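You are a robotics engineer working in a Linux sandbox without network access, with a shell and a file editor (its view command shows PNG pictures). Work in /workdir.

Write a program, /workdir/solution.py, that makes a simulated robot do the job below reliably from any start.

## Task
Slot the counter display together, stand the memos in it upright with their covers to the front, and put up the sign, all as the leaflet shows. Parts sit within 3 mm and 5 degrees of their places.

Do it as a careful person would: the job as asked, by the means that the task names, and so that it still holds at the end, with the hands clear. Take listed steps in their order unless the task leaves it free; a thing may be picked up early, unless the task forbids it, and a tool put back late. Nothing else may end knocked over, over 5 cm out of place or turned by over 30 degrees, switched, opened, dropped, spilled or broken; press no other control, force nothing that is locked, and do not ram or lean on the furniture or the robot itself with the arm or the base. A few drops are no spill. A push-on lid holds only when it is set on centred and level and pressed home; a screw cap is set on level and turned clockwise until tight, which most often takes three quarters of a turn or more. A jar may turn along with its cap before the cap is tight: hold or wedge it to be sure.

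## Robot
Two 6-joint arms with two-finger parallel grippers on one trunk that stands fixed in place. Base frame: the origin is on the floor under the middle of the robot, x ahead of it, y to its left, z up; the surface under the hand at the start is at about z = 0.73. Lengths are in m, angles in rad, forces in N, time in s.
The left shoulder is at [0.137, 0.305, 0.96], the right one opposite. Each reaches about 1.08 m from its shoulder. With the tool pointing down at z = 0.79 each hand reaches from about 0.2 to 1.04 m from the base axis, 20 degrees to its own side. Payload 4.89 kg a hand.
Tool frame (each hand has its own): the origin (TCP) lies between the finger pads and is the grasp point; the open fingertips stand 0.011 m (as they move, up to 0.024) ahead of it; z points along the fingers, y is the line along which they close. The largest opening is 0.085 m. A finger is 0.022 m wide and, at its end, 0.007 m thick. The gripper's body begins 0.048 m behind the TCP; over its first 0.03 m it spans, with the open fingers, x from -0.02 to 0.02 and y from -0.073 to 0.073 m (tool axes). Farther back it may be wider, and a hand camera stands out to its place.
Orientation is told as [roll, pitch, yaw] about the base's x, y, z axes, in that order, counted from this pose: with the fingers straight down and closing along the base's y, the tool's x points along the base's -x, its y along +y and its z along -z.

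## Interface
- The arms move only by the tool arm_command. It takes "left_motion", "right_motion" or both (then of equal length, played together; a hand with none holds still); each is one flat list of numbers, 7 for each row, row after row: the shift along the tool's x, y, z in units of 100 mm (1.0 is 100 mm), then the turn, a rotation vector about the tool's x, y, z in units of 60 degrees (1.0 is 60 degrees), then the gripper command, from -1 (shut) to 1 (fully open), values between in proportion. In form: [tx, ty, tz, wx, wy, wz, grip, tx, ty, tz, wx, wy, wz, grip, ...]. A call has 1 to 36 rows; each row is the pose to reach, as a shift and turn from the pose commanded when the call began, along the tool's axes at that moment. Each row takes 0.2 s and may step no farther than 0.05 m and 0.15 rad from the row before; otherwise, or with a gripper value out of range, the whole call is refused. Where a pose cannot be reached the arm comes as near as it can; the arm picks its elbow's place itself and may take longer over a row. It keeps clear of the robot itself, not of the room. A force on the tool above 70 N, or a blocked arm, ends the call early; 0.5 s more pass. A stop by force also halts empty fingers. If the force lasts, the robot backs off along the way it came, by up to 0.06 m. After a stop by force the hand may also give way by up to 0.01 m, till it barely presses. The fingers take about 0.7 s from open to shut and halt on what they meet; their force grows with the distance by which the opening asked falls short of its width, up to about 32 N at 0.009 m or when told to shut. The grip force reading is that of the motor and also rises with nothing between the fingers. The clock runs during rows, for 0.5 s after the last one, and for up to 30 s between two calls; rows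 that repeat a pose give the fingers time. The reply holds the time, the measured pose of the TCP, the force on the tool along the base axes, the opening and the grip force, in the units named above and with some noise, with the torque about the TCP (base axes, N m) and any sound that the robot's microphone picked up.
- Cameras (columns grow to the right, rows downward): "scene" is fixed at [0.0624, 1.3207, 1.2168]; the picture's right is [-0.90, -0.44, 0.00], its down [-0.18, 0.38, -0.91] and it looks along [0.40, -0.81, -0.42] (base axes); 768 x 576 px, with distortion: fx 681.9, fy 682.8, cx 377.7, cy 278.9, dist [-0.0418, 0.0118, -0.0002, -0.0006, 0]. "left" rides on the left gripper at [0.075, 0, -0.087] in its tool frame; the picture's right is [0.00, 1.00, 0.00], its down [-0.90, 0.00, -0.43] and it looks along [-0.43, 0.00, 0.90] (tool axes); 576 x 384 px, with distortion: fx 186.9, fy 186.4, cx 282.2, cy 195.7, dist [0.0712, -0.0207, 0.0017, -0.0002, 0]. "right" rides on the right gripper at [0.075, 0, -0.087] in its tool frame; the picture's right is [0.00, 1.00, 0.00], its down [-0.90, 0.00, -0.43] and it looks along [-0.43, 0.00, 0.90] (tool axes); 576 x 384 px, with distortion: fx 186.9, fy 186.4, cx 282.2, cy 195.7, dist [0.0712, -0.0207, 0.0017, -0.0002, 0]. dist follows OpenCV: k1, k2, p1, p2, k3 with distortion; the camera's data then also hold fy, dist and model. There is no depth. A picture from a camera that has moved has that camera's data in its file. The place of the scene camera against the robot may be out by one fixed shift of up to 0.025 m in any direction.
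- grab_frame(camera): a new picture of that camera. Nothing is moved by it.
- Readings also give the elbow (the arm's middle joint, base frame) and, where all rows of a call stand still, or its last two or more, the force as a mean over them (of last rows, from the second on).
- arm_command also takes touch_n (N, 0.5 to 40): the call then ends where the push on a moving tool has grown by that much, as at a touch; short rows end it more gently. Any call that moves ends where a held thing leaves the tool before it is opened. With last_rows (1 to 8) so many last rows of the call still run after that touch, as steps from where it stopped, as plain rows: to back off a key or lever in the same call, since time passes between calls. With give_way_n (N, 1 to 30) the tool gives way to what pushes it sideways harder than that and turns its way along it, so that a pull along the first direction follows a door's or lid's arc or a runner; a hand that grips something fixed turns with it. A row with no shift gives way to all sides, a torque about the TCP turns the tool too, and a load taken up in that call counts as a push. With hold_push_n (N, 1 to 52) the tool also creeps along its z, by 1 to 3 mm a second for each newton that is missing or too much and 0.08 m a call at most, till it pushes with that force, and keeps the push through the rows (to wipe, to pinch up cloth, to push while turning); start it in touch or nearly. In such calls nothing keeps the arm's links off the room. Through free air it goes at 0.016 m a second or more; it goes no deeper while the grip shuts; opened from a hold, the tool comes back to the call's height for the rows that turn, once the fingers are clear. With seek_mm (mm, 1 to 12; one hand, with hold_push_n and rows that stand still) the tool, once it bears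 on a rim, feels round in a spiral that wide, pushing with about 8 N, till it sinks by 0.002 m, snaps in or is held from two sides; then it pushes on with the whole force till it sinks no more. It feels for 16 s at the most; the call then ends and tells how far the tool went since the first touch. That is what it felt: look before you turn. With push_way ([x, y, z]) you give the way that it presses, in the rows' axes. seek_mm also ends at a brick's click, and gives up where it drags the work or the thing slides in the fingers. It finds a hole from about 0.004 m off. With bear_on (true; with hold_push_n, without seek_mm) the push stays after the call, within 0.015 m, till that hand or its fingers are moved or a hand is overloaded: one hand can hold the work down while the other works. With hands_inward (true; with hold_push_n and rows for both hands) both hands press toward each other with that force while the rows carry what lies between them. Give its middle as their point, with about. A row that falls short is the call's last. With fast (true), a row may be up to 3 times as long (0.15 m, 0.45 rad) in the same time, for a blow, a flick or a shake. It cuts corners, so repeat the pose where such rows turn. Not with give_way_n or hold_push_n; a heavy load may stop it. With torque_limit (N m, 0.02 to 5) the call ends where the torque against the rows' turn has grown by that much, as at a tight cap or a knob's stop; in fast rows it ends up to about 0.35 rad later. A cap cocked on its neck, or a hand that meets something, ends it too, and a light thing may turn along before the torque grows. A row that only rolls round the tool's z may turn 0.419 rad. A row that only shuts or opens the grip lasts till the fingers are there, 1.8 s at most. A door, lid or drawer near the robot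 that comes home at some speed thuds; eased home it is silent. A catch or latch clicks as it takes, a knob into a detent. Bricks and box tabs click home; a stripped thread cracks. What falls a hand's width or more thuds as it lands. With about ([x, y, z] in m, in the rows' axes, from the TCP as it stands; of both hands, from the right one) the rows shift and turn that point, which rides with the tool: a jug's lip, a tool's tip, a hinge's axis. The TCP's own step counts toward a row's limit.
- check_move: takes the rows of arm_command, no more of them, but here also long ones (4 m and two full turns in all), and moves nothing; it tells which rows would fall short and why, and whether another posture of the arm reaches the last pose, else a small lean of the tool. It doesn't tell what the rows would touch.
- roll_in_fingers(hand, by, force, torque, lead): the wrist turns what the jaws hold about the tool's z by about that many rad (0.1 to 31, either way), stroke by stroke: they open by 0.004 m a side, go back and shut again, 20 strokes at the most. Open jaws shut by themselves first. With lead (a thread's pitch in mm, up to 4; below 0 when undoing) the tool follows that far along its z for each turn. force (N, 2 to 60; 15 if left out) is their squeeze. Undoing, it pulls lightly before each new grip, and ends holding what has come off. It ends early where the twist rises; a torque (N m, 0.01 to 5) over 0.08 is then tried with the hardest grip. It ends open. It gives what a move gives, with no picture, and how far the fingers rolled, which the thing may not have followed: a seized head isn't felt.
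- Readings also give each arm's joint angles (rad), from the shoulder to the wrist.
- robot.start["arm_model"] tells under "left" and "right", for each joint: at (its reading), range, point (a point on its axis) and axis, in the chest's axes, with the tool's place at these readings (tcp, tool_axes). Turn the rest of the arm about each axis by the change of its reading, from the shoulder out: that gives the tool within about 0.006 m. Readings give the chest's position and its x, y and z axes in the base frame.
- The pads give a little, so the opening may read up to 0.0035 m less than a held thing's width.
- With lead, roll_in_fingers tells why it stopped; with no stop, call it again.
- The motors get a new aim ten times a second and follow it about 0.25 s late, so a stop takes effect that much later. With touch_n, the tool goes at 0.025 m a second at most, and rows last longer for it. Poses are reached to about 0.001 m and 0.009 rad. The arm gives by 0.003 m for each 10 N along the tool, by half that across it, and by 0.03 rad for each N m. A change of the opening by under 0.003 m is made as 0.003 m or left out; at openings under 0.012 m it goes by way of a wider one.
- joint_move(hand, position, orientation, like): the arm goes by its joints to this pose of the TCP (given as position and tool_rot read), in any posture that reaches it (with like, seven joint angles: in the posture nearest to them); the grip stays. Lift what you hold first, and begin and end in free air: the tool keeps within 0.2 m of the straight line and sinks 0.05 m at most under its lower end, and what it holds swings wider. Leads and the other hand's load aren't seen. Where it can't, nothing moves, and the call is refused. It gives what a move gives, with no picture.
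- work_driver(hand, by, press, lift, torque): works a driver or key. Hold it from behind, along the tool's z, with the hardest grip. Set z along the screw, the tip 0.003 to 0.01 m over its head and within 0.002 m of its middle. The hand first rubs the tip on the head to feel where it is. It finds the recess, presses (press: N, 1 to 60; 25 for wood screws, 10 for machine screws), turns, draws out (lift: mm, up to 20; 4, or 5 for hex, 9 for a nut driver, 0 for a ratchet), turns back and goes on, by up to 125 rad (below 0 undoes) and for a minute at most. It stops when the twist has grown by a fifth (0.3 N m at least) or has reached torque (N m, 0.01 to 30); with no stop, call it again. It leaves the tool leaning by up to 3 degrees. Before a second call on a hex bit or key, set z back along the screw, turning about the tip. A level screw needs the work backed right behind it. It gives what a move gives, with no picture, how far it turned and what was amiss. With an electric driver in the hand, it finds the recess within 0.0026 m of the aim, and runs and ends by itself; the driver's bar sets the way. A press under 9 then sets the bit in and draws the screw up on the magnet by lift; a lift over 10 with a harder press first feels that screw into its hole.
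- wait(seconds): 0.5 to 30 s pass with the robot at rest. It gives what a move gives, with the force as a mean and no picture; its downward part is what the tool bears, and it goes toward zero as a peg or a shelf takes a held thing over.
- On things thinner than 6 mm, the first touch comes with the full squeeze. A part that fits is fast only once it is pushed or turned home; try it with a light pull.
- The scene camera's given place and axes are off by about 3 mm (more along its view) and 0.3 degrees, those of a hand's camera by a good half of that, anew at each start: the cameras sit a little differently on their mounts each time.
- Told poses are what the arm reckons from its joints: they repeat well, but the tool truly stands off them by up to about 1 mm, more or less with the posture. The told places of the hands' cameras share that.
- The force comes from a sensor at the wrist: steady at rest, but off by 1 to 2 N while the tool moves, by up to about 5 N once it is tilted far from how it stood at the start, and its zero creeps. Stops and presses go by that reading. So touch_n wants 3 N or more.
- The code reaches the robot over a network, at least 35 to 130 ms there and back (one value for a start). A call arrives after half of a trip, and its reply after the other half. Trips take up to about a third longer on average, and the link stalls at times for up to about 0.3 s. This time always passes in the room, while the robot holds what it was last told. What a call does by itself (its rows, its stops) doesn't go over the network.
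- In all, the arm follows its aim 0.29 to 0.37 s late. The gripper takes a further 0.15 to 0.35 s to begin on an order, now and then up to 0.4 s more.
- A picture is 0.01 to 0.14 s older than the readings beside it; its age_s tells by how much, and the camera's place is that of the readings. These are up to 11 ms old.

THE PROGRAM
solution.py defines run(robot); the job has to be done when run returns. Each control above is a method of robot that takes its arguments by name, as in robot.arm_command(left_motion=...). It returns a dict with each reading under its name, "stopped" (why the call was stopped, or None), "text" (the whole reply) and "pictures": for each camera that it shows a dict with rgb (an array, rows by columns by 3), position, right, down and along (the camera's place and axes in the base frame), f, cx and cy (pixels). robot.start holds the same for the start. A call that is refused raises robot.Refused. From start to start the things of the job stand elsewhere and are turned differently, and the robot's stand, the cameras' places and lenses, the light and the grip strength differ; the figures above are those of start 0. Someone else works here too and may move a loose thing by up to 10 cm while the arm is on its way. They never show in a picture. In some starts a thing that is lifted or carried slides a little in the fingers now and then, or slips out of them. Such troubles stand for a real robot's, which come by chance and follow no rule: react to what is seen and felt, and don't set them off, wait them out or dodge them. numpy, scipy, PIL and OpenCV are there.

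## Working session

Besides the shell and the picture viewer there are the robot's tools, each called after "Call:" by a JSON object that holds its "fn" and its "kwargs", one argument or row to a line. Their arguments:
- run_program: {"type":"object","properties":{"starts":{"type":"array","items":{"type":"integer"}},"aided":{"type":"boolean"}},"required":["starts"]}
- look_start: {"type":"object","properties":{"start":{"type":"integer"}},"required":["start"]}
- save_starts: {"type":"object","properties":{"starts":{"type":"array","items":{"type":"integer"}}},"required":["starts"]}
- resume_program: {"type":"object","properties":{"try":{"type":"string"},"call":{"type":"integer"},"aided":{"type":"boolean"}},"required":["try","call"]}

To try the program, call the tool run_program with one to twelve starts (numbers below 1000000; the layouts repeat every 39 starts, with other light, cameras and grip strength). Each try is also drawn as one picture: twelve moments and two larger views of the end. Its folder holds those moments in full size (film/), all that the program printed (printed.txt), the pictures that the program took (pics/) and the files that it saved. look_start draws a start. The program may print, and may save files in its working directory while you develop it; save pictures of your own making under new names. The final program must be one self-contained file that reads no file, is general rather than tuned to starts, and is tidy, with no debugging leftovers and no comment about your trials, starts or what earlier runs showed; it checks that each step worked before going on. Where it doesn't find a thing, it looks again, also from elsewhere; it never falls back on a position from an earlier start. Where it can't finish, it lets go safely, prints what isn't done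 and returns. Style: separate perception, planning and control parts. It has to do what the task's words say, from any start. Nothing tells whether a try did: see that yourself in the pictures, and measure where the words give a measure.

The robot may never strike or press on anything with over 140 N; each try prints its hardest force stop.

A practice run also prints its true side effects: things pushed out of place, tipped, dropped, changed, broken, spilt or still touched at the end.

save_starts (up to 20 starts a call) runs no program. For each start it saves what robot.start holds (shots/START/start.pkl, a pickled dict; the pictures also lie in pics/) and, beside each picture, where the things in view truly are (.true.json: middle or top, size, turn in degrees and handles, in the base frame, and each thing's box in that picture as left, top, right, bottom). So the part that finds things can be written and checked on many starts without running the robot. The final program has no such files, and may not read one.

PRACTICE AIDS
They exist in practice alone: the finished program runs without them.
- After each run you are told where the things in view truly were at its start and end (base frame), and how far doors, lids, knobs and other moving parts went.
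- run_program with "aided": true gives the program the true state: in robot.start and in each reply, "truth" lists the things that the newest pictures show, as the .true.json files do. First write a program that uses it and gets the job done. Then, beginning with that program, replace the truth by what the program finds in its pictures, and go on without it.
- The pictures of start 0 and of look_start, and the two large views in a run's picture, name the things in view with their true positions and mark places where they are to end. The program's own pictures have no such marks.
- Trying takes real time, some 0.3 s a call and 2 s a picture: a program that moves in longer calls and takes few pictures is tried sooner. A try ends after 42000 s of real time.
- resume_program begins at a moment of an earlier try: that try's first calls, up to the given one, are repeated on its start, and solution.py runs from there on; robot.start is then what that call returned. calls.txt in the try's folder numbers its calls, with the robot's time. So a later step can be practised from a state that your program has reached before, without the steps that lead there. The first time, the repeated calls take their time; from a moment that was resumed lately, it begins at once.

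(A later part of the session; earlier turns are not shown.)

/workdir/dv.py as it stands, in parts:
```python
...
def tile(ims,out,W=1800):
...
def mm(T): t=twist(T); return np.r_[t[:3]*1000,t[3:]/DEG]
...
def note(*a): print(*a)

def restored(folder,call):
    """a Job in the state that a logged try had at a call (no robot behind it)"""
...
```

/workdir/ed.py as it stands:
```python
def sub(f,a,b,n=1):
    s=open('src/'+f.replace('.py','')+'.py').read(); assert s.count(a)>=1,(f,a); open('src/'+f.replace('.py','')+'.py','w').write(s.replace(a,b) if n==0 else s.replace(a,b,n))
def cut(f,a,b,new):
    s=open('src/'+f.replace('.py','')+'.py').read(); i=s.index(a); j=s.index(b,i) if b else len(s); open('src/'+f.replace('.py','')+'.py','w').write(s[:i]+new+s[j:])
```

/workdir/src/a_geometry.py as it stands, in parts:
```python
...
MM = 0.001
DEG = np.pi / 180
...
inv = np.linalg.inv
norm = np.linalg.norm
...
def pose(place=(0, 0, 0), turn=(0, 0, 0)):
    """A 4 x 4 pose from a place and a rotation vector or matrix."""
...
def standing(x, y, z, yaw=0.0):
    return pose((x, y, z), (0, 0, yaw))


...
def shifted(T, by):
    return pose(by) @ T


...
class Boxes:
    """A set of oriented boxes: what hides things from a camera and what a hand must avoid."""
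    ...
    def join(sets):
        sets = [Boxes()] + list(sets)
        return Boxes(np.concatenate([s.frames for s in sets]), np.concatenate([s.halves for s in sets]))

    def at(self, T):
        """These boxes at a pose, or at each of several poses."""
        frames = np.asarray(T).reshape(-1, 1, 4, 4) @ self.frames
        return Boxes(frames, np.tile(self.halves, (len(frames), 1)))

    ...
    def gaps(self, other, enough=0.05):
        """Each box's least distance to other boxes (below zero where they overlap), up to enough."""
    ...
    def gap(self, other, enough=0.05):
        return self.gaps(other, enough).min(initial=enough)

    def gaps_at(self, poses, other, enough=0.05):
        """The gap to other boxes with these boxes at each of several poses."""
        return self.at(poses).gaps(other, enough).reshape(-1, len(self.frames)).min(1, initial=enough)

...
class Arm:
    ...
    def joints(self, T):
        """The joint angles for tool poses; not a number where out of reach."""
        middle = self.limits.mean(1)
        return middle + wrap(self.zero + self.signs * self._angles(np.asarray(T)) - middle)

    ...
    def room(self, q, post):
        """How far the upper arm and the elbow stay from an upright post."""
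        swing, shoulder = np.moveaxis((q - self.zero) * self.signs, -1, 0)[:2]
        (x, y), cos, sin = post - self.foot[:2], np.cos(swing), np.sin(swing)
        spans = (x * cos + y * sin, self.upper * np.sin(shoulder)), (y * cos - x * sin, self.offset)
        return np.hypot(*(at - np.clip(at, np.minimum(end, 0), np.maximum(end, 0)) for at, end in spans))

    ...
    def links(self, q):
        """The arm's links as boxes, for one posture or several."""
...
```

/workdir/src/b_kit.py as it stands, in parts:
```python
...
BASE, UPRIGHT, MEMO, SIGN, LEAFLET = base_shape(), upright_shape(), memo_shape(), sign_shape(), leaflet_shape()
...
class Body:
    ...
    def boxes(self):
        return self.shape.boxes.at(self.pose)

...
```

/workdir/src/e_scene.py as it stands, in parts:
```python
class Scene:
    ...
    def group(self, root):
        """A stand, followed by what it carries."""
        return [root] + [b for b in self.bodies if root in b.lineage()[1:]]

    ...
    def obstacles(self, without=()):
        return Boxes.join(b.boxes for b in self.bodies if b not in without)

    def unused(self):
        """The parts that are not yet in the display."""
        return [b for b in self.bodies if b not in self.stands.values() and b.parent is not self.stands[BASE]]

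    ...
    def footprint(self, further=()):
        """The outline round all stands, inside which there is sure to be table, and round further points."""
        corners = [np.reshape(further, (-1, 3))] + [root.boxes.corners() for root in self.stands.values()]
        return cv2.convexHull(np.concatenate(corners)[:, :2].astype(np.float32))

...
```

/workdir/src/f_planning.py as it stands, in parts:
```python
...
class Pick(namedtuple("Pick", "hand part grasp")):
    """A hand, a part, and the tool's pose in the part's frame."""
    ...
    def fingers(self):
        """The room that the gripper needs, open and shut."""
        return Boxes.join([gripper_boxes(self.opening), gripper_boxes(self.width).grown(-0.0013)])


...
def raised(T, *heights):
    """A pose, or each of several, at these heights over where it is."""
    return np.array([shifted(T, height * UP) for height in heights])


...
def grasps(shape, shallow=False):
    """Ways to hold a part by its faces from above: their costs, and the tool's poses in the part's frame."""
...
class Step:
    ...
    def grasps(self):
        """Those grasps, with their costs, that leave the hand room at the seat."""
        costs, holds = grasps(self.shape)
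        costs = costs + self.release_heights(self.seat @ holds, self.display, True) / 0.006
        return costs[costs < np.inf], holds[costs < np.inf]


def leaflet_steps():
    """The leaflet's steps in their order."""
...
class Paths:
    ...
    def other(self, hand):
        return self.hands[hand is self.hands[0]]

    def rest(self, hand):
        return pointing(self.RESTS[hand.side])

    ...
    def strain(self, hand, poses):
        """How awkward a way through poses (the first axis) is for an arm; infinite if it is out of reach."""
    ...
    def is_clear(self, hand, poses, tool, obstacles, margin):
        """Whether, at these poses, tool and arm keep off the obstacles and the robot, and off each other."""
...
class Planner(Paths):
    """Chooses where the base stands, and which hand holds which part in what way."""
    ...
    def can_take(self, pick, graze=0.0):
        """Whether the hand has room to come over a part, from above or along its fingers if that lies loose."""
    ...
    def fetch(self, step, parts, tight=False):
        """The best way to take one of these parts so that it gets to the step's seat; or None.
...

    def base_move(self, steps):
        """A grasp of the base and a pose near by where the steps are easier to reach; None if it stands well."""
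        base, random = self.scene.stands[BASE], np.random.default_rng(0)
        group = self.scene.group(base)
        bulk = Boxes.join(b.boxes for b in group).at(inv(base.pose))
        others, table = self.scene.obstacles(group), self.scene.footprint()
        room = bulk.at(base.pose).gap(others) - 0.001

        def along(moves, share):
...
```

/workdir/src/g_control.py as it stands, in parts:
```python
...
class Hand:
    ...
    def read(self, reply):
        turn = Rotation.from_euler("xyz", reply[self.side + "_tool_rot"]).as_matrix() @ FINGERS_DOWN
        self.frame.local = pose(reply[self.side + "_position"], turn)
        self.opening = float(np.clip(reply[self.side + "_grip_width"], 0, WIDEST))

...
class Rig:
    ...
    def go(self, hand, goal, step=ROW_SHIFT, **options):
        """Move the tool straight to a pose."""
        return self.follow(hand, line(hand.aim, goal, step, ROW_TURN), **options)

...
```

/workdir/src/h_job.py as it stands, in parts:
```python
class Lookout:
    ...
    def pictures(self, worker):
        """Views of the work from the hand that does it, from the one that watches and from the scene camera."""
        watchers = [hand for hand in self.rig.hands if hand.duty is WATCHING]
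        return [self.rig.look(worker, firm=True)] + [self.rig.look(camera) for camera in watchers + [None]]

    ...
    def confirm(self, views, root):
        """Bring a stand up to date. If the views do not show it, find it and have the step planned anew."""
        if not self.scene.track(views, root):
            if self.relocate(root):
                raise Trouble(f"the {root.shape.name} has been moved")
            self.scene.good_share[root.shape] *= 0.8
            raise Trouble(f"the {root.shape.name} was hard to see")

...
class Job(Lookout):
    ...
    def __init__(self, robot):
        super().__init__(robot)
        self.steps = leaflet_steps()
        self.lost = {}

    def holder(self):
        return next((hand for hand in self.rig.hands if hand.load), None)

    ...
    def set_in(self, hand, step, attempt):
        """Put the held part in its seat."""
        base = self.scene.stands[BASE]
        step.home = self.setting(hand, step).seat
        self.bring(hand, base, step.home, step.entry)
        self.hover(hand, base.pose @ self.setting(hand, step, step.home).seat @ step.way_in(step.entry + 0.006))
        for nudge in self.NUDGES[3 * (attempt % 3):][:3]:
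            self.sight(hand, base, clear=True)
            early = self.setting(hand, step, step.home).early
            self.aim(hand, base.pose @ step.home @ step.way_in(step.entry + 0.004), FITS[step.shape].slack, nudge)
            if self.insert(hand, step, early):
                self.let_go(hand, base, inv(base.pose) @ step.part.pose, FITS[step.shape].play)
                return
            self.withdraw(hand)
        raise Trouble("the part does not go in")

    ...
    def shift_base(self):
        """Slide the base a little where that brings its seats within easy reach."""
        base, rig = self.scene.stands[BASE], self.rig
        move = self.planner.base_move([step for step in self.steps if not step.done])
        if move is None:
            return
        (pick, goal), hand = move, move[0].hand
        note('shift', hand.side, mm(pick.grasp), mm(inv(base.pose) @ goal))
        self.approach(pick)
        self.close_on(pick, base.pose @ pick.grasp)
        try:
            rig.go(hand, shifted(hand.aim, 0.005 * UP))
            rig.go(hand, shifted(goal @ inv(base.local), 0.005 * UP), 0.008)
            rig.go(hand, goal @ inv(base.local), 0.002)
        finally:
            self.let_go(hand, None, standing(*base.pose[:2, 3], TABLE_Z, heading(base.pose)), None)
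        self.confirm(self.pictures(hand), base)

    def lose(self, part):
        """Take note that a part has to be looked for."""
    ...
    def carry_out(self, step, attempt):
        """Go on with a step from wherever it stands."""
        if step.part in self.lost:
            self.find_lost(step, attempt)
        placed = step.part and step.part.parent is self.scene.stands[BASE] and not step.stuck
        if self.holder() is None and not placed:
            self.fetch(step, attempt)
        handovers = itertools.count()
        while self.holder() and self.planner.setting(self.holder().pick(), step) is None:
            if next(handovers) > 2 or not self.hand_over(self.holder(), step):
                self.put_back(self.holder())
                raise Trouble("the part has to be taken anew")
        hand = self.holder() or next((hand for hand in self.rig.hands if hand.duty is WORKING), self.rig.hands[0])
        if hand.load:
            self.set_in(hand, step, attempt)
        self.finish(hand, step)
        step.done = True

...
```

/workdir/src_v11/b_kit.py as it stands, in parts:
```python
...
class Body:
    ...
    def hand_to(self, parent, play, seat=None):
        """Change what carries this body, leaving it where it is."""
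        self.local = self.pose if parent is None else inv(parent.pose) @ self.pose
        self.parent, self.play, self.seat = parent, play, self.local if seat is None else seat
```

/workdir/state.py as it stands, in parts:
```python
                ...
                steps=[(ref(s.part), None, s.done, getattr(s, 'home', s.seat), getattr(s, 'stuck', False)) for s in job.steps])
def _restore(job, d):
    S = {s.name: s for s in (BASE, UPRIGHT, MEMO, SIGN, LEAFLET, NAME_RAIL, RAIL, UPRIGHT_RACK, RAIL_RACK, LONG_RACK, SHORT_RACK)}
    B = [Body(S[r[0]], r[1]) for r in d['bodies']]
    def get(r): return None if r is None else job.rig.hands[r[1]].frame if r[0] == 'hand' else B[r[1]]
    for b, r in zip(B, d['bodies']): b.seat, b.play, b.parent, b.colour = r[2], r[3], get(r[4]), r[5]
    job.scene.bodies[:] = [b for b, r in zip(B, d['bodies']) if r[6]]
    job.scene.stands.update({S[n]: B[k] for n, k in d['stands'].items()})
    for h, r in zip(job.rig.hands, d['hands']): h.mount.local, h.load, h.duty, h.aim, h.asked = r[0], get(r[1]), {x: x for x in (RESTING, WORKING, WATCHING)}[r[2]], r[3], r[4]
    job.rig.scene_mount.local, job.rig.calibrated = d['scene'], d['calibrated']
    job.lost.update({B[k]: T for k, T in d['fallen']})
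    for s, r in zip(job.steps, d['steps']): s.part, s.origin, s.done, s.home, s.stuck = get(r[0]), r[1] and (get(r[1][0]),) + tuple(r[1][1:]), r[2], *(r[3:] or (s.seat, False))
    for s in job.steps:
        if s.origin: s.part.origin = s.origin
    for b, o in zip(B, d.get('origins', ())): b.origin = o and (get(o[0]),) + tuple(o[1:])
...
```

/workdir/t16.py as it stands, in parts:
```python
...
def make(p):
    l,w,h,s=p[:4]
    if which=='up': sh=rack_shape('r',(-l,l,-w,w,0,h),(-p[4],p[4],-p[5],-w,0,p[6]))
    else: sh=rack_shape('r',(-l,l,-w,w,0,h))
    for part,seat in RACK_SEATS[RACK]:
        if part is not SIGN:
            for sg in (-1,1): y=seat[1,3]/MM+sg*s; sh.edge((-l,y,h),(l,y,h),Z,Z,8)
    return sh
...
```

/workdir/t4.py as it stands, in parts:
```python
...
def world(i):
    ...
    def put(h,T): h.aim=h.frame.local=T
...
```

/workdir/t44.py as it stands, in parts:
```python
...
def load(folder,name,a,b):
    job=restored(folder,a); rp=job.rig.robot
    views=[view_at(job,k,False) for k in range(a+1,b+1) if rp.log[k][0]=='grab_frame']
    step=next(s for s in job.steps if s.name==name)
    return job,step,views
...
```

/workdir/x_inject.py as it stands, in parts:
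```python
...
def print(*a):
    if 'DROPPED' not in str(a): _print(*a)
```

View /workdir/v/a.jpg

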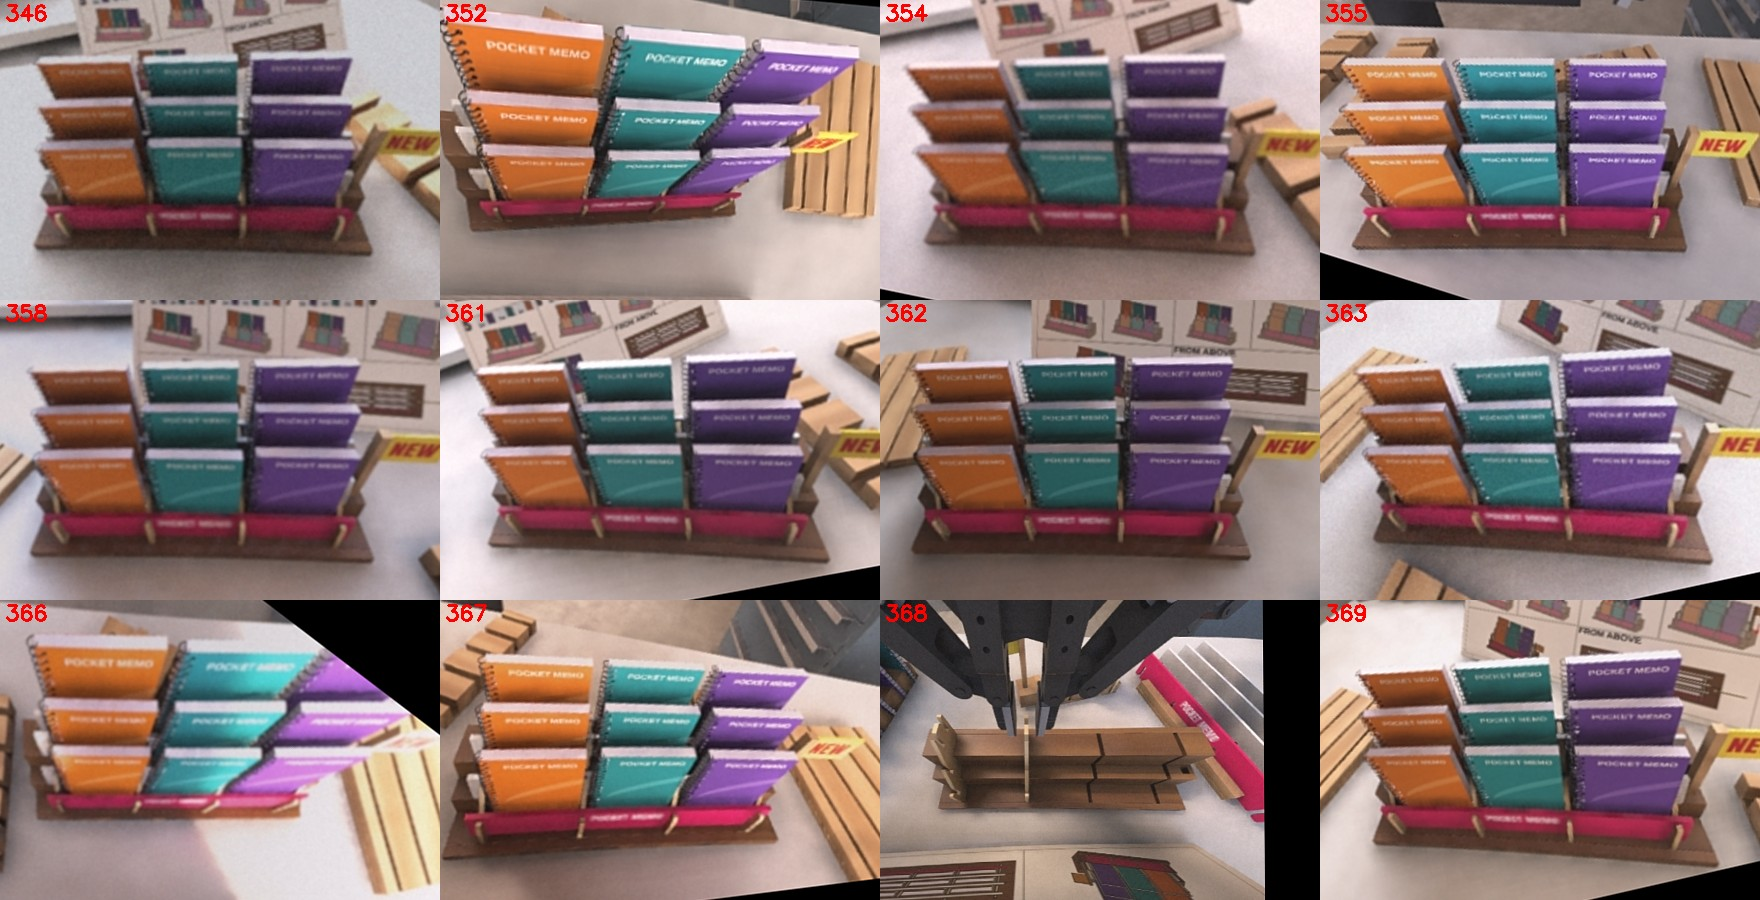

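```bash
cd /workdir && cat > t71.py <<'EOF'
from dv import *
job=restored('026_start368',62); P=job.planner; base=job.scene.stands[BASE]
costs,holds=grasps(BASE); group=job.scene.group(base)
move=np.array([-93.58*MM,83.06*MM,-9.42*DEG])
way=np.array([base.pose@standing(*(s*move[:2]),0,s*move[2]) for s in (0,.33,.67,1)])
tools=np.concatenate([way,raised(way[[0,-1]],P.LIFT)[0]])[:,None]@holds
hand=job.rig.hands[1]
c=costs+P.strain(hand,tools); print((c<12).sum(), [mm(w)[[0,1,5]] for w in way])
for k in np.argsort(c)[:8]:
    pick=Pick(hand,base,holds[k]); ob=P.obstacles(hand,group); q=hand.arm.joints(tools[:,k]); links=hand.arm.links(q)
    print(c[k],P.can_take(pick),P.is_clear(hand,tools[:,k],pick.fingers(),ob,.004),pick.fingers().gaps_at(tools[:,k],ob),links.gaps(ob).reshape(-1,6).min(1),hand.arm.room(q,P.MAST))
print('leaflet',links.gaps(job.scene.stands[LEAFLET].boxes).reshape(-1,6))
print(P.base_move([s for s in job.steps if not s.done]))
EOF
export OMP_NUM_THREADS=1; ulimit -v 1800000; python3 t71.py
```

```text
84 [array([909.61, -85.51,  47.76]), array([868.56, -89.94,  44.65]), array([826.27, -94.51,  41.45]), array([785.21, -98.95,  38.34])]
0.8734757465238758 True False [ 0.04  0.02  0.   -0.02  0.05 -0.  ] [0.05 0.05 0.05 0.05 0.05 0.05] [0.3 0.3 0.3 0.3 0.3 0.3]
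0.8734757465238758 True False [ 0.04  0.02  0.   -0.02  0.05 -0.  ] [0.05 0.05 0.05 0.05 0.05 0.05] [0.3 0.3 0.3 0.3 0.3 0.3]
1.0730513534888515 True False [ 0.04  0.03 -0.   -0.01  0.05 -0.01] [0.05 0.05 0.05 0.05 0.05 0.05] [0.3 0.3 0.3 0.3 0.3 0.3]
1.0730513534888515 True False [ 0.04  0.03 -0.   -0.01  0.05 -0.01] [0.05 0.05 0.05 0.05 0.05 0.05] [0.3 0.3 0.3 0.3 0.3 0.3]
1.2 True False [ 0.04  0.02  0.   -0.02  0.05 -0.01] [0.05 0.05 0.05 0.05 0.05 0.05] [0.3 0.3 0.3 0.3 0.3 0.3]
1.2 True False [ 0.04  0.02  0.   -0.02  0.05 -0.01] [0.05 0.05 0.05 0.05 0.05 0.05] [0.3 0.3 0.3 0.3 0.3 0.3]
1.2306986773614956 True False [ 0.04  0.02  0.   -0.02  0.05 -0.  ] [0.05 0.05 0.05 0.05 0.05 0.05] [0.3 0.3 0.3 0.3 0.3 0.3]
1.2306986773614956 True False [ 0.04  0.02  0.   -0.02  0.05 -0.  ] [0.05 0.05 0.05 0.05 0.05 0.05] [0.3 0.3 0.3 0.3 0.3 0.3]
leaflet [[0.05 0.05 0.05 0.05 0.05 0.05]
 [0.05 0.05 0.05 0.05 0.05 0.05]
 [0.05 0.05 0.05 0.05 0.05 0.05]
 [0.05 0.05 0.05 0.05 0.05 0.05]
 [0.05 0.05 0.05 0.05 0.05 0.05]
 [0.05 0.05 0.05 0.05 0.05 0.05]]
base move 50.65991517153582 21.026781733898613 [-93.58  83.06  -9.42]
None
```

```bash
cd /workdir && for r in 013_start159 013_start160 013_start157 015_start157 022_start295 025_start318 016_start210 022_start282; do echo "--- $r"; grep -E "found ra|place (base|rail|short|upright)|has been moved" runs/$r/notes.txt | grep -v "^\[[12][0-9]\]" | cut -c1-170 | head -4; done; grep -h "gripped" runs/026_start363/notes.txt | head -2; python3 - <<'EOF'
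import pickle,numpy as np
L=pickle.load(open('/workdir/runs/026_start363/log.pkl','rb'))
for k in range(56,68):
    n,kw,r=L[k]
    if 'right_force' in r: print(k,n,r['right_position'],r['right_force'],r['right_torque'],r['right_grip_width'])
EOF
```

```text
--- 013_start159
[319] place base 0.53/0.47(771,72,-154) 0.39/0.31(850,110,-154) 0.27/0.30(766,83,-167) 0.32/0.28(761,86,-146) 0.25/0.27(849,115,-162)
[319] TROUBLE name rail the base has been moved
--- 013_start160
[370] place base 0.44/0.66(561,479,94) 0.25/0.58(562,450,93) 0.31/0.44(564,391,94) 0.33/0.44(554,566,94) 0.25/0.44(570,500,99) 0.24/0.42(563,445,94)
[370] TROUBLE upright 1 the base has been moved
--- 013_start157
[327] place upright rack 0.72/0.75(724,52,-63) 0.54/0.70(722,57,-60) 0.33/0.61(703,81,-43) 0.29/0.51(687,94,-31)
[504] place rail rack 0.62/0.76(969,236,-50) 0.43/0.64(949,260,-50) 0.39/0.58(990,210,-50) 0.41/0.56(913,303,-50) 0.34/0.52(1010,186,-50) 0.26/0.52(1012,271,-50)
[504] TROUBLE rail 2 the rail rack has been moved
--- 015_start157
[360] place rail rack 0.68/0.81(968,235,-50) 0.48/0.66(934,276,-50) 0.43/0.64(912,302,-50) 0.50/0.56(999,198,-50) 0.32/0.55(996,257,-50) 0.40/0.53(941,211,-50)
[384] place rail rack 0.62/0.76(968,236,-50) 0.44/0.65(950,259,-50) 0.33/0.58(1024,170,-50) 0.36/0.58(1003,194,-50) 0.41/0.56(912,304,-50) 0.41/0.51(987,214,-50)
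[396] place upright rack 0.56/0.75(724,53,-62) 0.45/0.65(728,46,-68) 0.37/0.65(712,73,-50) 0.25/0.56(698,114,-32) 0.25/0.47(655,125,-12)
[457] place rail rack 0.62/0.77(968,234,-50) 0.43/0.63(933,276,-50) 0.37/0.58(911,303,-50) 0.41/0.51(1022,170,-50) 0.46/0.51(987,211,-50) 0.25/0.51(840,199,-50)
--- 022_start295
[44] found ra [518. 799.   9.] 0.66 lo [383. 248. -82.] 0.62 sh [327. 124. -78.] 0.68 up [276. 588.  14.] 0.62 ba [ 455.  502. -104.] 0.74 le [603. 410. -78.] 0.47
[69] place short memo rack 0.46/0.57(325,128,-80) 0.39/0.50(367,133,-77)
[69] TROUBLE upright 1 the short memo rack has been moved
[83] place short memo rack 0.44/0.56(324,129,-79) 0.36/0.51(367,132,-76)
--- 025_start318
[34] place upright rack 0.32/0.49(674,137,-30) 0.27/0.49(667,91,142) 0.29/0.49(686,127,143) 0.38/0.45(661,94,-37) 0.24/0.45(661,99,158) 0.24/0.43(699,127,160)
[60] found ra [1032.  277.  -38.] 0.62 lo [ 694. -101.   81.] 0.72 sh [ 467. -239. -113.] 0.72 ba [856. 183. -47.] 0.77 le [ 912. -140. -139.] 0.45 up [663.  96. -37.] 0.
[85] place upright rack 0.37/0.48(684,130,-36) 0.28/0.45(681,134,-45) 0.24/0.44(656,98,-29) 0.40/0.41(663,96,-36) 0.22/0.39(660,140,-20)
[85] TROUBLE upright 1 the upright rack has been moved
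--- 016_start210
[43] found ra [1060.  244.  -31.] 0.61 lo [ 692. -143. -137.] 0.64 sh [ 614. -258. -166.] 0.61 up [761. 128. -69.] 0.60 ba [875.  29.  39.] 0.70 le [ 957. -176. -136.] 0.
[55] place base 0.72/0.64(929,-22,38) 0.41/0.59(906,-40,38) 0.40/0.50(953,-3,38) 0.44/0.44(996,30,38) 0.17/0.36(881,-54,35) 0.16/0.34(919,-13,25)
[55] TROUBLE base the base has been moved
--- 022_start282
[46] found ra [992.  91. -42.] 0.63 lo [ 530. -228. -137.] 0.63 sh [ 416. -305. -113.] 0.63 up [726.  53. -48.] 0.58 ba [ 787. -138. -147.] 0.66 le [ 795. -282. -132.] 0.
[58] place base 0.67/0.72(836,-119,-146) 0.38/0.52(861,-103,-146) 0.23/0.44(810,-93,-146) 0.23/0.44(830,-124,-129) 0.37/0.42(808,-138,-146) 0.28/0.36(835,-117,-156)
[58] TROUBLE base the base has been moved
[319] place rail rack 0.50/0.76(993,92,-42) 0.40/0.67(944,140,-42) 0.40/0.66(982,101,-42) 0.35/0.57(971,67,-42) 0.31/0.55(951,86,-42) 0.34/0.54(1018,120,-42)
[57] gripped 36.90 [-2.2 -0.2  1.3] [ 0.49 -0.23 -0.44 -0.11  0.11  0.  ]
[74] gripped 3.90 [0.3 0.2 0.3] [-0.55  0.06 -0.29  0.1   0.31  0.12]
56 arm_command [0.838, -0.1454, 0.8031] [0.1, -0.4, 0.4] [0.08, 0.02, 0.0] 0.06
57 arm_command [0.8378, -0.1453, 0.8031] [-2.2, -0.2, 1.3] [0.21, -0.11, -0.01] 0.0369
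58 arm_command [0.8378, -0.1454, 0.8041] [0.1, -0.5, -8.8] [0.03, -0.07, -0.01] 0.0369
59 arm_command [0.8065, -0.116, 0.8075] [1.1, -1.0, -8.8] [0.15, 0.05, 0.0] 0.0369
60 arm_command [0.8066, -0.1159, 0.8035] [0.4, -0.6, -8.7] [0.1, -0.05, 0.01] 0.0369
61 arm_command [0.8067, -0.1161, 0.8033] [0.6, -0.8, 0.4] [0.15, 0.1, -0.01] 0.0609
62 arm_command [0.8068, -0.1161, 0.8429] [-0.2, -0.9, -0.4] [0.15, -0.01, -0.01] 0.0609
65 arm_command [0.7309, 0.0086, 0.9255] [0.3, -0.6, -0.4] [0.11, 0.05, 0.0] 0.0207
66 arm_command [0.7222, 0.0194, 0.9272] [0.1, -0.3, 0.2] [0.08, 0.03, 0.01] 0.0207
```

```bash
cd /workdir && cat t4.py; cat t57.py | head -30; grep -l "^\[[0-9]*\] shift" runs/02[1256]_*/notes.txt | tr '\n' ' '; grep -h "base move" runs/02[56]_*/notes.txt
```

```text
"""offline planner test on all layouts"""
from dv import *
import time
LEAF={**pickle.load(open('leaf0.pkl','rb')),**pickle.load(open('leaf1.pkl','rb'))}
def world(i):
    s=pickle.load(open(f'shots/{i}/start.pkl','rb')); rig=Rig(type('R',(),{'start':s})); S=Scene()
    for sh,T in truth_world(i).items():
        r=Body(sh,T); S.stands[sh]=r; S.bodies+=[r]+[Body(p,seat,r,RACK_PLAY[p]) for p,seat in RACK_SEATS.get(sh,[])]
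    for b,c in zip([b for b in S.group(S.stands[LONG_RACK])+S.group(S.stands[SHORT_RACK]) if b.shape is MEMO],'teal purple purple orange purple teal orange orange teal'.split()): b.colour=c
    L=Body(LEAFLET,LEAF[i]); B=S.stands[BASE].pose[:3,3]; d=carry(inv(L.pose),B)
    if L.boxes.gap(S.obstacles())<0 or d[1]>-.03 or abs(d[0])>.25:
        yaw=(-90 if B[1]>.3 else -135)*DEG; L.local=standing(*B,yaw)@pose((.08,0,0))
        while L.boxes.gap(S.obstacles())<0.012: L.local=L.local@pose((0,.005,0))
    S.stands[LEAFLET]=L; S.bodies.append(L); return S,rig
if __name__=='__main__':
  note=lambda *a: None
  import dv; dv.note=note
  for i in map(int,sys.argv[1:]):
    S,rig=world(i); P=Planner(S,rig.hands); out=[]; t=time.time(); base=S.stands[BASE]; steps=leaflet_steps()
    def put(h,T): h.aim=h.frame.local=T
    def move(h,T,rest=False):
        o=P.other(h)
        if not rest and o.duty is not RESTING and not o.load: move(o,P.rest(o),True)
        if P.route(h,T) is None:
            tool,ob=h.tool(),P.obstacles(h,[h.load],o.pose); out.append('NOROUTE(%s rest%d load%d up%d down%d %s %s)'%(h.side,rest,bool(h.load),len(P.ladder(h,h.aim,tool,ob)),len(P.ladder(h,T,tool,ob)),h.joints,h.arm.joints(T)))
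        put(h,T); h.duty=RESTING if rest else WORKING
    for h in rig.hands: put(h,P.rest(h))
    m=P.base_move(steps)
    if m: out.append('[%s%d %d %d %d]'%(m[0].hand.side[0],np.arccos(-m[0].grasp[2,2])/DEG,*mm(inv(base.pose)@m[1])[[0,1,5]])); base.local=m[1]
    for st in steps:
        parts=[b for b in S.unused() if b.shape is st.shape and b.colour==st.colour]
        p=P.fetch(st,parts)
        if not p: out.append('NOPLAN:'+st.name); parts[0].local=st.seat; parts[0].parent=base; continue
        h=p.hand; how=HANDLING[st.shape]; h.opening=h.asked=how.approach*MM
        G=p.part.pose@p.grasp; move(h,P.highest(h,G,.08)); put(h,G); p.part.hand_to(h.frame,None); h.load=p.part; h.opening=.006; h.asked=0
        put(h,shifted(G,.036*UP)); se=P.setting(p,st); tag=''
        def desc(p): x=carry(p.grasp,(0,0,.008))[0]*1000; tilt=np.arccos(-p.grasp[2,2])/DEG; return p.hand.side[0].upper()+('%.0f'%tilt if tilt>1 else '')+('@%d'%x if abs(x)>30 else '')
        if not se:
            T,q=P.meeting(p,st); move(h,T); tag=desc(p)+'>'; k=q.hand; k.opening=k.asked=how.approach*MM; move(k,backed(p.part.pose@q.grasp,.05)[0]); put(k,p.part.pose@q.grasp)
            p.part.hand_to(k.frame,None); k.load,h.load=p.part,None; k.opening=.006; k.asked=0; h.opening=h.asked=how.approach*MM; put(h,backed(T,.05)[0]); p=q; h=k; se=P.setting(p,st)
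        H=base.pose@se.seat@p.grasp
        seat=base.pose@se.seat; top=max(b.boxes.corners()[:,2].max() for b in S.group(base))
        move(h,P.highest(h,H,top+.025-seat[2,3])); o=P.other(h); o.asked=WIDEST
        poses=np.array([p.part.pose,*raised(seat,st.entry,0)]); r=P.watch_route(h,p.part,poses,poses@inv(p.part.local)); w='{-}'
        if r:
            put(o,o.arm.tool(r[-1])); o.duty=WATCHING; e=carry(inv(seat)@o.pose,CAMERA_PLACE)-p.part.shape.boxes.corners().mean(0)-st.entry*UP/2; w='{%d,%.1f}'%(norm(e)*100,abs(unit(e)[1]))
        put(h,H); p.part.hand_to(base,None); h.load=None; put(h,P.highest(h,H,.04)); h.opening=h.asked=how.release*MM
        if st.shape in (RAIL,NAME_RAIL):
            k,T=P.pressing(p.part,0,.01); w+='p%s%d'%(k.side[0]*(k is not h),(inv(seat)@T@(0,0,.024,1))[0]*1000); k.asked=0
            if k is h:
                if P.route(h,shifted(T,.025*UP)) is None: w+='NOROUTE'
                put(h,shifted(T,.025*UP))
            else: move(k,shifted(T,.025*UP))
        e=min(h.arm.joints(T)[2] for T in raised(H,0,st.entry+.008))
        out.append(tag+desc(p)+('+%d'%round(se.early*1000) if se.early else '')+('!%.2f'%e if e<.28 else '')+w)
    print(i,'%.0fs'%(time.time()-t),*out,flush=True)
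from dv import *
import time
for a in sys.argv[1:]:
    f,k=a.split(':'); job=restored('024_start'+f,int(k)); P=job.planner; step=next(s for s in job.steps if not s.done)
    kind=step.shape,step.colour
    if step.part in job.lost: print('still lost'); continue
    parts=[b for b in job.scene.unused() if (b.shape,b.colour)==kind]
    for g in (False,True):
        t=time.time(); pk=P.fetch(step,parts,g); print(a,g,'fetch',pk and (pk.hand.side,is_loose(pk.part),mm(pk.grasp)),time.time()-t)
runs/022_start282/notes.txt runs/025_start318/notes.txt runs/025_start321/notes.txt runs/025_start325/notes.txt runs/025_start337/notes.txt runs/026_start352/notes.txt runs/026_start363/notes.txt runs/026_start366/notes.txt runs/026_start367/notes.txt runs/026_start368/notes.txt [62] base move 41.72 14.42 [  3.62 -42.41 -24.99]
[48] base move 14.88 13.23 [ 22.07 -38.39   1.17]
[46] base move 15.60 14.03 [ 12.61 -42.67   0.08]
[49] base move 12.78 12.78 [0. 0. 0.]
[50] base move 19.71 15.60 [  9.81 -40.23  22.8 ]
[57] base move 16.94 16.94 [0. 0. 0.]
[52] base move 42.18 11.82 [-34.9   27.81  -4.98]
[46] base move 11.00 11.00 [0. 0. 0.]
[51] base move 15.95 15.95 [0. 0. 0.]
[49] base move 18.43 11.79 [  4.65 -40.47  23.81]
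[50] base move 42.83 17.82 [-26.78  22.58   9.22]
[49] base move 41.08 9.36 [-27.34  35.01  23.19]
[52] base move 46.57 18.50 [-19.81  40.16  -9.71]
[63] base move 50.66 21.03 [-93.58  83.06  -9.42]
```

```bash
cd /workdir && cat > e_tmp.py <<'EOF'
from ed import *
cut('f_planning', '''    def base_move(self, steps):''', None, '''    def base_picks(self):
        """Grasps of the base, well apart in their tilts and the easiest first, for which a hand has room."""
        base, (costs, holds), options, picks = self.scene.stands[BASE], grasps(BASE), [], []
        for hand in self.hands:
            effort = costs + self.strain(hand, raised(base.pose @ holds, 0, self.LIFT))
            options += [(effort[k], Pick(hand, base, holds[k])) for k in np.nonzero(effort < 12)[0]]
        for _, pick in sorted(options, key=lambda option: option[0]):
            alike = any(other.hand is pick.hand and norm(other.grasp - pick.grasp) < 0.25 for other in picks)
            if not alike and self.can_take(pick):
                picks.append(pick)
        return picks

    def base_ways(self, moves):
        """For each move (x, y, yaw) of the base, five poses from where it stands to where it is to go."""
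        start = self.scene.stands[BASE].pose
        poses = [start @ standing(x, y, 0, yaw) for share in np.linspace(0, 1, 5) for x, y, yaw in share * moves]
        return np.reshape(poses, (5, -1, 4, 4))

    def base_tools(self, pick, ways):
        """The tool's poses along ways of the base, and over their ends."""
        return np.concatenate([ways, raised(ways[-1:], self.LIFT)[0]]) @ pick.grasp

    def open_moves(self, moves, picks):
        """Those moves that keep the base on the table and clear of other things, and that a hand can make."""
        base, table, ways = self.scene.stands[BASE], self.scene.footprint(), self.base_ways(moves)
        group = self.scene.group(base)
        bulk, others = Boxes.join(b.boxes for b in group).at(inv(base.pose)), self.scene.obstacles(group)
        room, left = bulk.at(base.pose).gap(others) - 0.001, np.arange(len(moves))
        for stage, margin in ((4, 0.016), (2, 0.008), (1, 0.008), (3, 0.008)):
            left = left[bulk.gaps_at(ways[stage, left], others, 0.02) > min(margin, room)]
        corners = [BASE.boxes.at(T).corners()[:8, :2].tolist() for T in ways[-1, left]]
        left = left[[all(cv2.pointPolygonTest(table, p, True) > -0.002 for p in ps) for ps in corners]][:300]
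        made = np.zeros(len(moves), bool)
        for pick in picks:
            tools = self.base_tools(pick, ways[:, left])
            gaps = pick.fingers().gaps_at(tools, others, 0.01).reshape(len(tools), -1).min(0)
            made[left] = (gaps > 0.004) & (self.strain(pick.hand, tools) < 10)
            left = left[~made[left]]
        return moves[made][:150]

    def base_move(self, steps):
        """A grasp of the base and a pose near by where the steps are easier to reach; None if it stands well."""
        base, random = self.scene.stands[BASE], np.random.default_rng(0)
        as_it_is, picks = self.effort(steps, base.pose[None])[0], self.base_picks()
        if as_it_is < 9 or not picks:
            return None
        scale, best = np.array([0.06, 0.06, 25 * DEG]), [(as_it_is, (0, 0, 0))]
        for shrink in (1, 0.5, 0.25, 0.12):
            seeds = random.choice([move for _, move in best[:6]], 1500)
            moves = self.open_moves(seeds + shrink * scale * random.normal(size=seeds.shape), picks)
            size = np.maximum(norm(moves[:, :2], axis=1) / 0.045, abs(moves[:, 2]) / (25 * DEG))
            efforts = self.effort(steps, self.base_ways(moves)[-1]) + 2.5 + size + 4 * (size > 1)
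            best = sorted(best + list(zip(efforts, map(tuple, moves))))
        note('base move', as_it_is, best[0][0], np.array(best[0][1]) / [MM, MM, DEG])
        for move, pick in itertools.product([move for effort, move in best if effort < as_it_is], picks):
            way = self.base_ways(np.array([move]))[:, 0]
            tools, obstacles = self.base_tools(pick, way), self.obstacles(pick.hand, self.scene.group(base))
            if self.strain(pick.hand, tools) < 10 and self.is_clear(pick.hand, tools, pick.fingers(), obstacles, 0.004):
                return pick, way[-1]
        return None


''')
sub('h_job', '''        self.lost = {}
''', '''        self.lost = {}
        self.site = None
''')
sub('h_job', '''        move = self.planner.base_move([step for step in self.steps if not step.done])
''', '''        self.site, move = base.pose, self.planner.base_move([step for step in self.steps if not step.done])
''')
sub('h_job', '''        self.confirm(self.pictures(hand), base)
''', '''        self.confirm(self.pictures(hand), base)
        self.site = base.pose
''')
sub('h_job', '''        placed = step.part and step.part.parent is self.scene.stands[BASE] and not step.stuck
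        if self.holder() is None and not placed:
''', '''        base = self.scene.stands[BASE]
        placed = step.part and step.part.parent is base and not step.stuck
        if self.holder() is None and not placed:
            if norm(base.pose - self.site) > 0.025:
                self.shift_base()
''')
EOF
python3 e_tmp.py; python3 lint.py; python3 - <<'EOF'
s=open('/workdir/t4.py').read()
s=s.replace("p.part.hand_to(h.frame,None)","hand_to(p.part,h.frame)").replace("p.part.hand_to(k.frame,None)","hand_to(p.part,k.frame)").replace("p.part.hand_to(base,None)","hand_to(p.part,base)")
s=s.replace("if __name__","def hand_to(b,parent): b.put(parent,inv(parent.pose)@b.pose,None)\nif __name__")
open('/workdir/t4.py','w').write(s)
EOF
sed -i 's/^def _restore(job, d):/def _restore(job, d):\n    job.site = None/' state.py; cat >> state.py <<'EOF'
_restore0 = _restore
def _restore(job, d):
    _restore0(job, d); job.site = job.scene.stands[BASE].pose if BASE in job.scene.stands else None
EOF
cat > t71.py <<'EOF'
from dv import *
import time
for f,k in (('026_start368',62),('026_start368',50),('026_start367',47),('026_start352',50),('026_start363',47),('026_start366',48),('025_start318',60)):
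    st=pickle.load(open('runs/'+f+'/states.pkl','rb')); k=min(st,key=lambda c:abs(c-k))
    job=restored(f,k); P=job.planner; t=time.time(); base=job.scene.stands[BASE]
    m=P.base_move([s for s in job.steps if not s.done]); print(f,k,m and (m[0].hand.side,mm(m[0].grasp),mm(inv(base.pose)@m[1])[[0,1,5]]),len(P.base_picks()),'%.0fs'%(time.time()-t))
EOF
export OMP_NUM_THREADS=1; ulimit -v 1800000; python3 t71.py
```

```text
unused global run
attrs only stored set()
no doc __init__ 14
no doc __init__ 12
no doc __init__ 10
undefined set()
base move 50.65991517153582 26.927954844601846 [-101.64   22.98   22.59]
026_start368 62 ('right', array([ -0.09,  25.8 ,  72.65, 179.56,  -0.  ,  12.56]), array([-101.64,   22.98,   22.59])) 10 5s
base move 46.5655726545614 18.604501760722933 [-50.19  58.25 -52.5 ]
026_start368 52 ('right', array([  0.  ,  25.8 ,  72.66,   0.  , 180.  ,   0.  ]), array([-50.19,  58.25, -52.5 ])) 10 6s
base move 41.07888551708236 9.359129635056856 [-20.16  39.93  22.36]
026_start367 49 ('left', array([ -0.27,  25.8 ,  72.6 , 176.07,  -0.  ,  37.42]), array([-20.16,  39.93,  22.36])) 22 6s
base move 42.17507198213964 11.947303142487126 [-30.73  29.53  -6.36]
026_start352 52 ('left', array([ -0.49,  25.8 ,  72.44, 164.44,  -0.  ,  73.21]), array([-30.73,  29.53,  -6.36])) 26 7s
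base move 18.427624889418247 11.789068468673486 [  4.65 -40.47  23.81]
026_start363 49 ('right', array([  0.  ,  25.8 ,  72.66,   0.  , 180.  ,   0.  ]), array([  4.65, -40.47,  23.81])) 12 5s
base move 42.82726273216575 17.78040881986632 [-27.41  23.8    8.17]
026_start366 50 ('left', array([ -0.27,  25.8 ,  72.6 , 176.07,  -0.  ,  37.42]), array([-27.41,  23.8 ,   8.17])) 20 6s
base move 41.723660246180714 14.419801775509764 [  3.62 -42.41 -24.99]
025_start318 62 ('left', array([  0.  ,  25.8 ,  72.66,   0.  , 180.  ,   0.  ]), array([  3.62, -42.41, -24.99])) 12 4s
```

```bash
cd /workdir && grep -h "base move" runs/*/notes.txt | awk '{gsub(/[\[\]]/," "); if ($6*$6+$7*$7>2500 || $8*$8>900) print}' | head; sed -i 's/+ 2.5 + size + 4 \* (size > 1)/+ 2.5 + size + 8 * (size > 1)/' src/f_planning.py && cat > t72.py <<'EOF'
# the base displaced by someone: is there a move after which every step has a plan?
from t4 import *
import dv; dv.note=lambda *a: None
def dry(S,P,steps):
    base=S.stands[BASE]; bad=[]; keep={b:(b.parent,b.local,b.seat) for b in S.bodies}
    for st in steps:
        parts=[b for b in S.unused() if b.shape is st.shape and b.colour==st.colour]
        p=P.fetch(st,parts) or P.fetch(st,parts,True)
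        if not p: bad.append(st.name)
        part=p.part if p else parts[0]; part.put(base,st.seat,part.play)
    for b,(p,l,s) in keep.items(): b.parent,b.local,b.seat=p,l,s
    return bad
for i in map(int,sys.argv[1:]):
    S,rig=world(i); P=Planner(S,rig.hands); base=S.stands[BASE]; steps=leaflet_steps(); home=base.local; rng=np.random.default_rng(i)
    for h in rig.hands: h.aim=h.frame.local=P.rest(h)
    if P.base_move(steps) is None: print(i,'stands well',flush=True); continue
    for n in range(4):
        for t in range(500):
            a,d=rng.uniform(0,2*np.pi),rng.uniform(.05,.1); base.local=shifted(home,(d*np.cos(a),d*np.sin(a),0))
            if base.boxes.gap(S.obstacles([base]))>.005: break
        else: print(i,'no room'); break
        t=time.time(); e0=P.effort(steps,base.pose[None])[0]; m=P.base_move(steps); mv=None
        if m: mv=mm(inv(base.pose)@m[1])[[0,1,5]].round(); base.local=m[1]
        print(i,'moved',(d*1000*np.array([np.cos(a),np.sin(a)])).round(),'effort %.0f -> %.0f'%(e0,P.effort(steps,base.pose[None])[0]),mv,dry(S,P,steps),'%.0fs'%(time.time()-t),flush=True)
EOF
export OMP_NUM_THREADS=1; ulimit -v 1500000; (timeout 570 python3 t72.py $(seq 0 2 38) > o1.txt 2>&1 &) ; timeout 570 python3 t72.py $(seq 1 2 38) > o2.txt 2>&1; sleep 3; cat o1.txt o2.txt | grep -v "stands well"
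```

```text
 57  base move 47.68 24.02  -41.77  96.04   8.05 
 52  base move 46.56 18.51  -55.53  56.43 -52.19 
 63  base move 50.66 21.03  -93.58  83.06  -9.42 
6 moved [-47.  50.] effort 10 -> 10 None [] 5s
6 moved [58. 18.] effort 58 -> 58 None ['upright 4', 'sign'] 127s
6 moved [-82.  46.] effort 10 -> 10 None [] 4s
6 moved [-36.  87.] effort 10 -> 10 None [] 5s
12 moved [-1. 97.] effort 13 -> 8 [37. -6. 24.] [] 5s
12 moved [22. 55.] effort 19 -> 8 [ 27. -34.  24.] [] 5s
12 moved [-36.  50.] effort 13 -> 8 [-4.  6. 23.] [] 5s
12 moved [77.  1.] effort 23 -> 8 [ 17. -76.  42.] [] 4s
16 moved [-65. -29.] effort 8 -> 8 None [] 1s
16 moved [-37. -35.] effort 13 -> 6 [-19.  29.  19.] [] 5s
16 moved [-30. -50.] effort 13 -> 6 [-16.  37.  22.] [] 5s
16 moved [-50.  39.] effort 7 -> 7 None [] 1s
24 moved [-34.  62.] effort 8 -> 8 None [] 1s
24 moved [ 48. -18.] effort 44 -> 14 [ 29. -34.   2.] [] 7s
24 moved [64. 17.] effort 44 -> 14 [ 38. -24.   0.] [] 7s
24 moved [-42.  41.] effort 8 -> 8 None [] 1s
32 moved [-47.  46.] effort 13 -> 9 [ -6.  35. -20.] [] 8s
32 moved [-38. -91.] effort 19 -> 13 [15. 41. 20.] [] 4s
32 moved [-77. -57.] effort 15 -> 15 None [] 4s
32 moved [-49.  31.] effort 13 -> 9 [ 15.  36. -22.] [] 7s
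1 moved [-49. -16.] effort 7 -> 7 None [] 1s
1 moved [-53. -35.] effort 8 -> 8 None [] 1s
1 moved [-43. -27.] effort 8 -> 8 None [] 1s
1 moved [-33. -53.] effort 15 -> 7 [-5. 35. -4.] [] 6s
9 moved [-34.  78.] effort 9 -> 9 None [] 5s
9 moved [-26.  83.] effort 10 -> 10 None [] 5s
9 moved [-17.  88.] effort 10 -> 10 None [] 5s
9 moved [-55.  58.] effort 9 -> 9 None [] 4s
13 moved [-38. -33.] effort 13 -> 13 None [] 4s
13 moved [-56.  -6.] effort 11 -> 11 None [] 4s
13 moved [-50. -16.] effort 12 -> 12 None [] 4s
13 moved [-91. -31.] effort 11 -> 11 None [] 4s
15 moved [ 44. -32.] effort 47 -> 15 [-44.  78.   6.] [] 5s
15 moved [ 43. -56.] effort 46 -> 15 [-29.  97.   6.] [] 5s
15 moved [ 66. -69.] effort 52 -> 15 [-37. 118.   9.] [] 5s
15 moved [ 39. -92.] effort 47 -> 14 [ -5. 120.  11.] [] 6s
17 moved [ 33. -48.] effort 47 -> 21 [-18.  41.  22.] [] 23s
17 moved [15. 68.] effort 45 -> 45 None ['name rail', 'sign'] 109s
17 moved [ -4. -51.] effort 46 -> 18 [-24.  27.  22.] [] 15s
17 moved [-2. 80.] effort 43 -> 43 None ['sign'] 57s
25 moved [27. 42.] effort 24 -> 13 [ 22. -39.  21.] [] 4s
25 moved [14. 67.] effort 22 -> 13 [ 24. -28.  15.] [] 4s
25 moved [44. 42.] effort 27 -> 14 [ 14. -40.  22.] [] 4s
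25 moved [-54.  71.] effort 13 -> 13 None [] 4s
29 moved [ 39. -60.] effort 20 -> 16 [  4. -45. -25.] [] 6s
29 moved [ 62. -23.] effort 21 -> 16 [ 20. -40. -24.] [] 5s
29 moved [53. -8.] effort 21 -> 16 [ 25. -37. -22.] [] 6s
29 moved [ 30. -54.] effort 20 -> 15 [ -5. -44. -23.] [] 6s
```

```bash
cd /workdir && cat > t73.py <<'EOF'
from t4 import *
import dv
def top(S,extra=()):
    im=np.full((900,900,3),255,np.uint8); f=lambda p:(np.c_[450-(p[:,1]-0.0)*1000,900-(p[:,0]-.35)*1000]).astype(np.int32)
    for b in S.bodies:
        for T,h in zip(b.boxes.frames,b.boxes.halves): cv2.polylines(im,[cv2.convexHull(f(Boxes([T],[h]).corners()))],True,(0,0,200) if b.shape is BASE else (0,0,0))
    cv2.polylines(im,[f(S.footprint()[:,0])],True,(200,150,0))
    for T in extra: cv2.polylines(im,[cv2.convexHull(f(BASE.boxes.at(T).corners()))],True,(0,160,0))
    return cv2.resize(im,None,fx=.66,fy=.66,interpolation=cv2.INTER_AREA)
ims=[]
for i,d in ((6,(58,18)),(17,(15,68)),(17,(-2,80))):
    S,rig=world(i); P=Planner(S,rig.hands); base=S.stands[BASE]; steps=leaflet_steps(); home=base.local
    for h in rig.hands: h.aim=h.frame.local=P.rest(h)
    base.local=shifted(home,(d[0]*MM,d[1]*MM,0)); picks=P.base_picks(); rng=np.random.default_rng(0)
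    mv=rng.normal(size=(1500,3))*[.06,.06,25*DEG]; o=P.open_moves(mv,picks) if picks else []
    m=P.base_move(steps); print(i,len(picks),len(o),base.boxes.gap(S.obstacles([base])))
    ims.append(top(S,[home]))
tile(ims,'v/a.jpg')
EOF
export OMP_NUM_THREADS=1; ulimit -v 1500000; python3 t73.py
```

```text
base move 57.779344892483756 57.779344892483756 [0. 0. 0.]
6 10 1 0.007135547312228485
base move 44.78504655962165 44.78504655962165 [0. 0. 0.]
17 12 0 0.02693248512077992
17 0 0 0.010992671096986095
```

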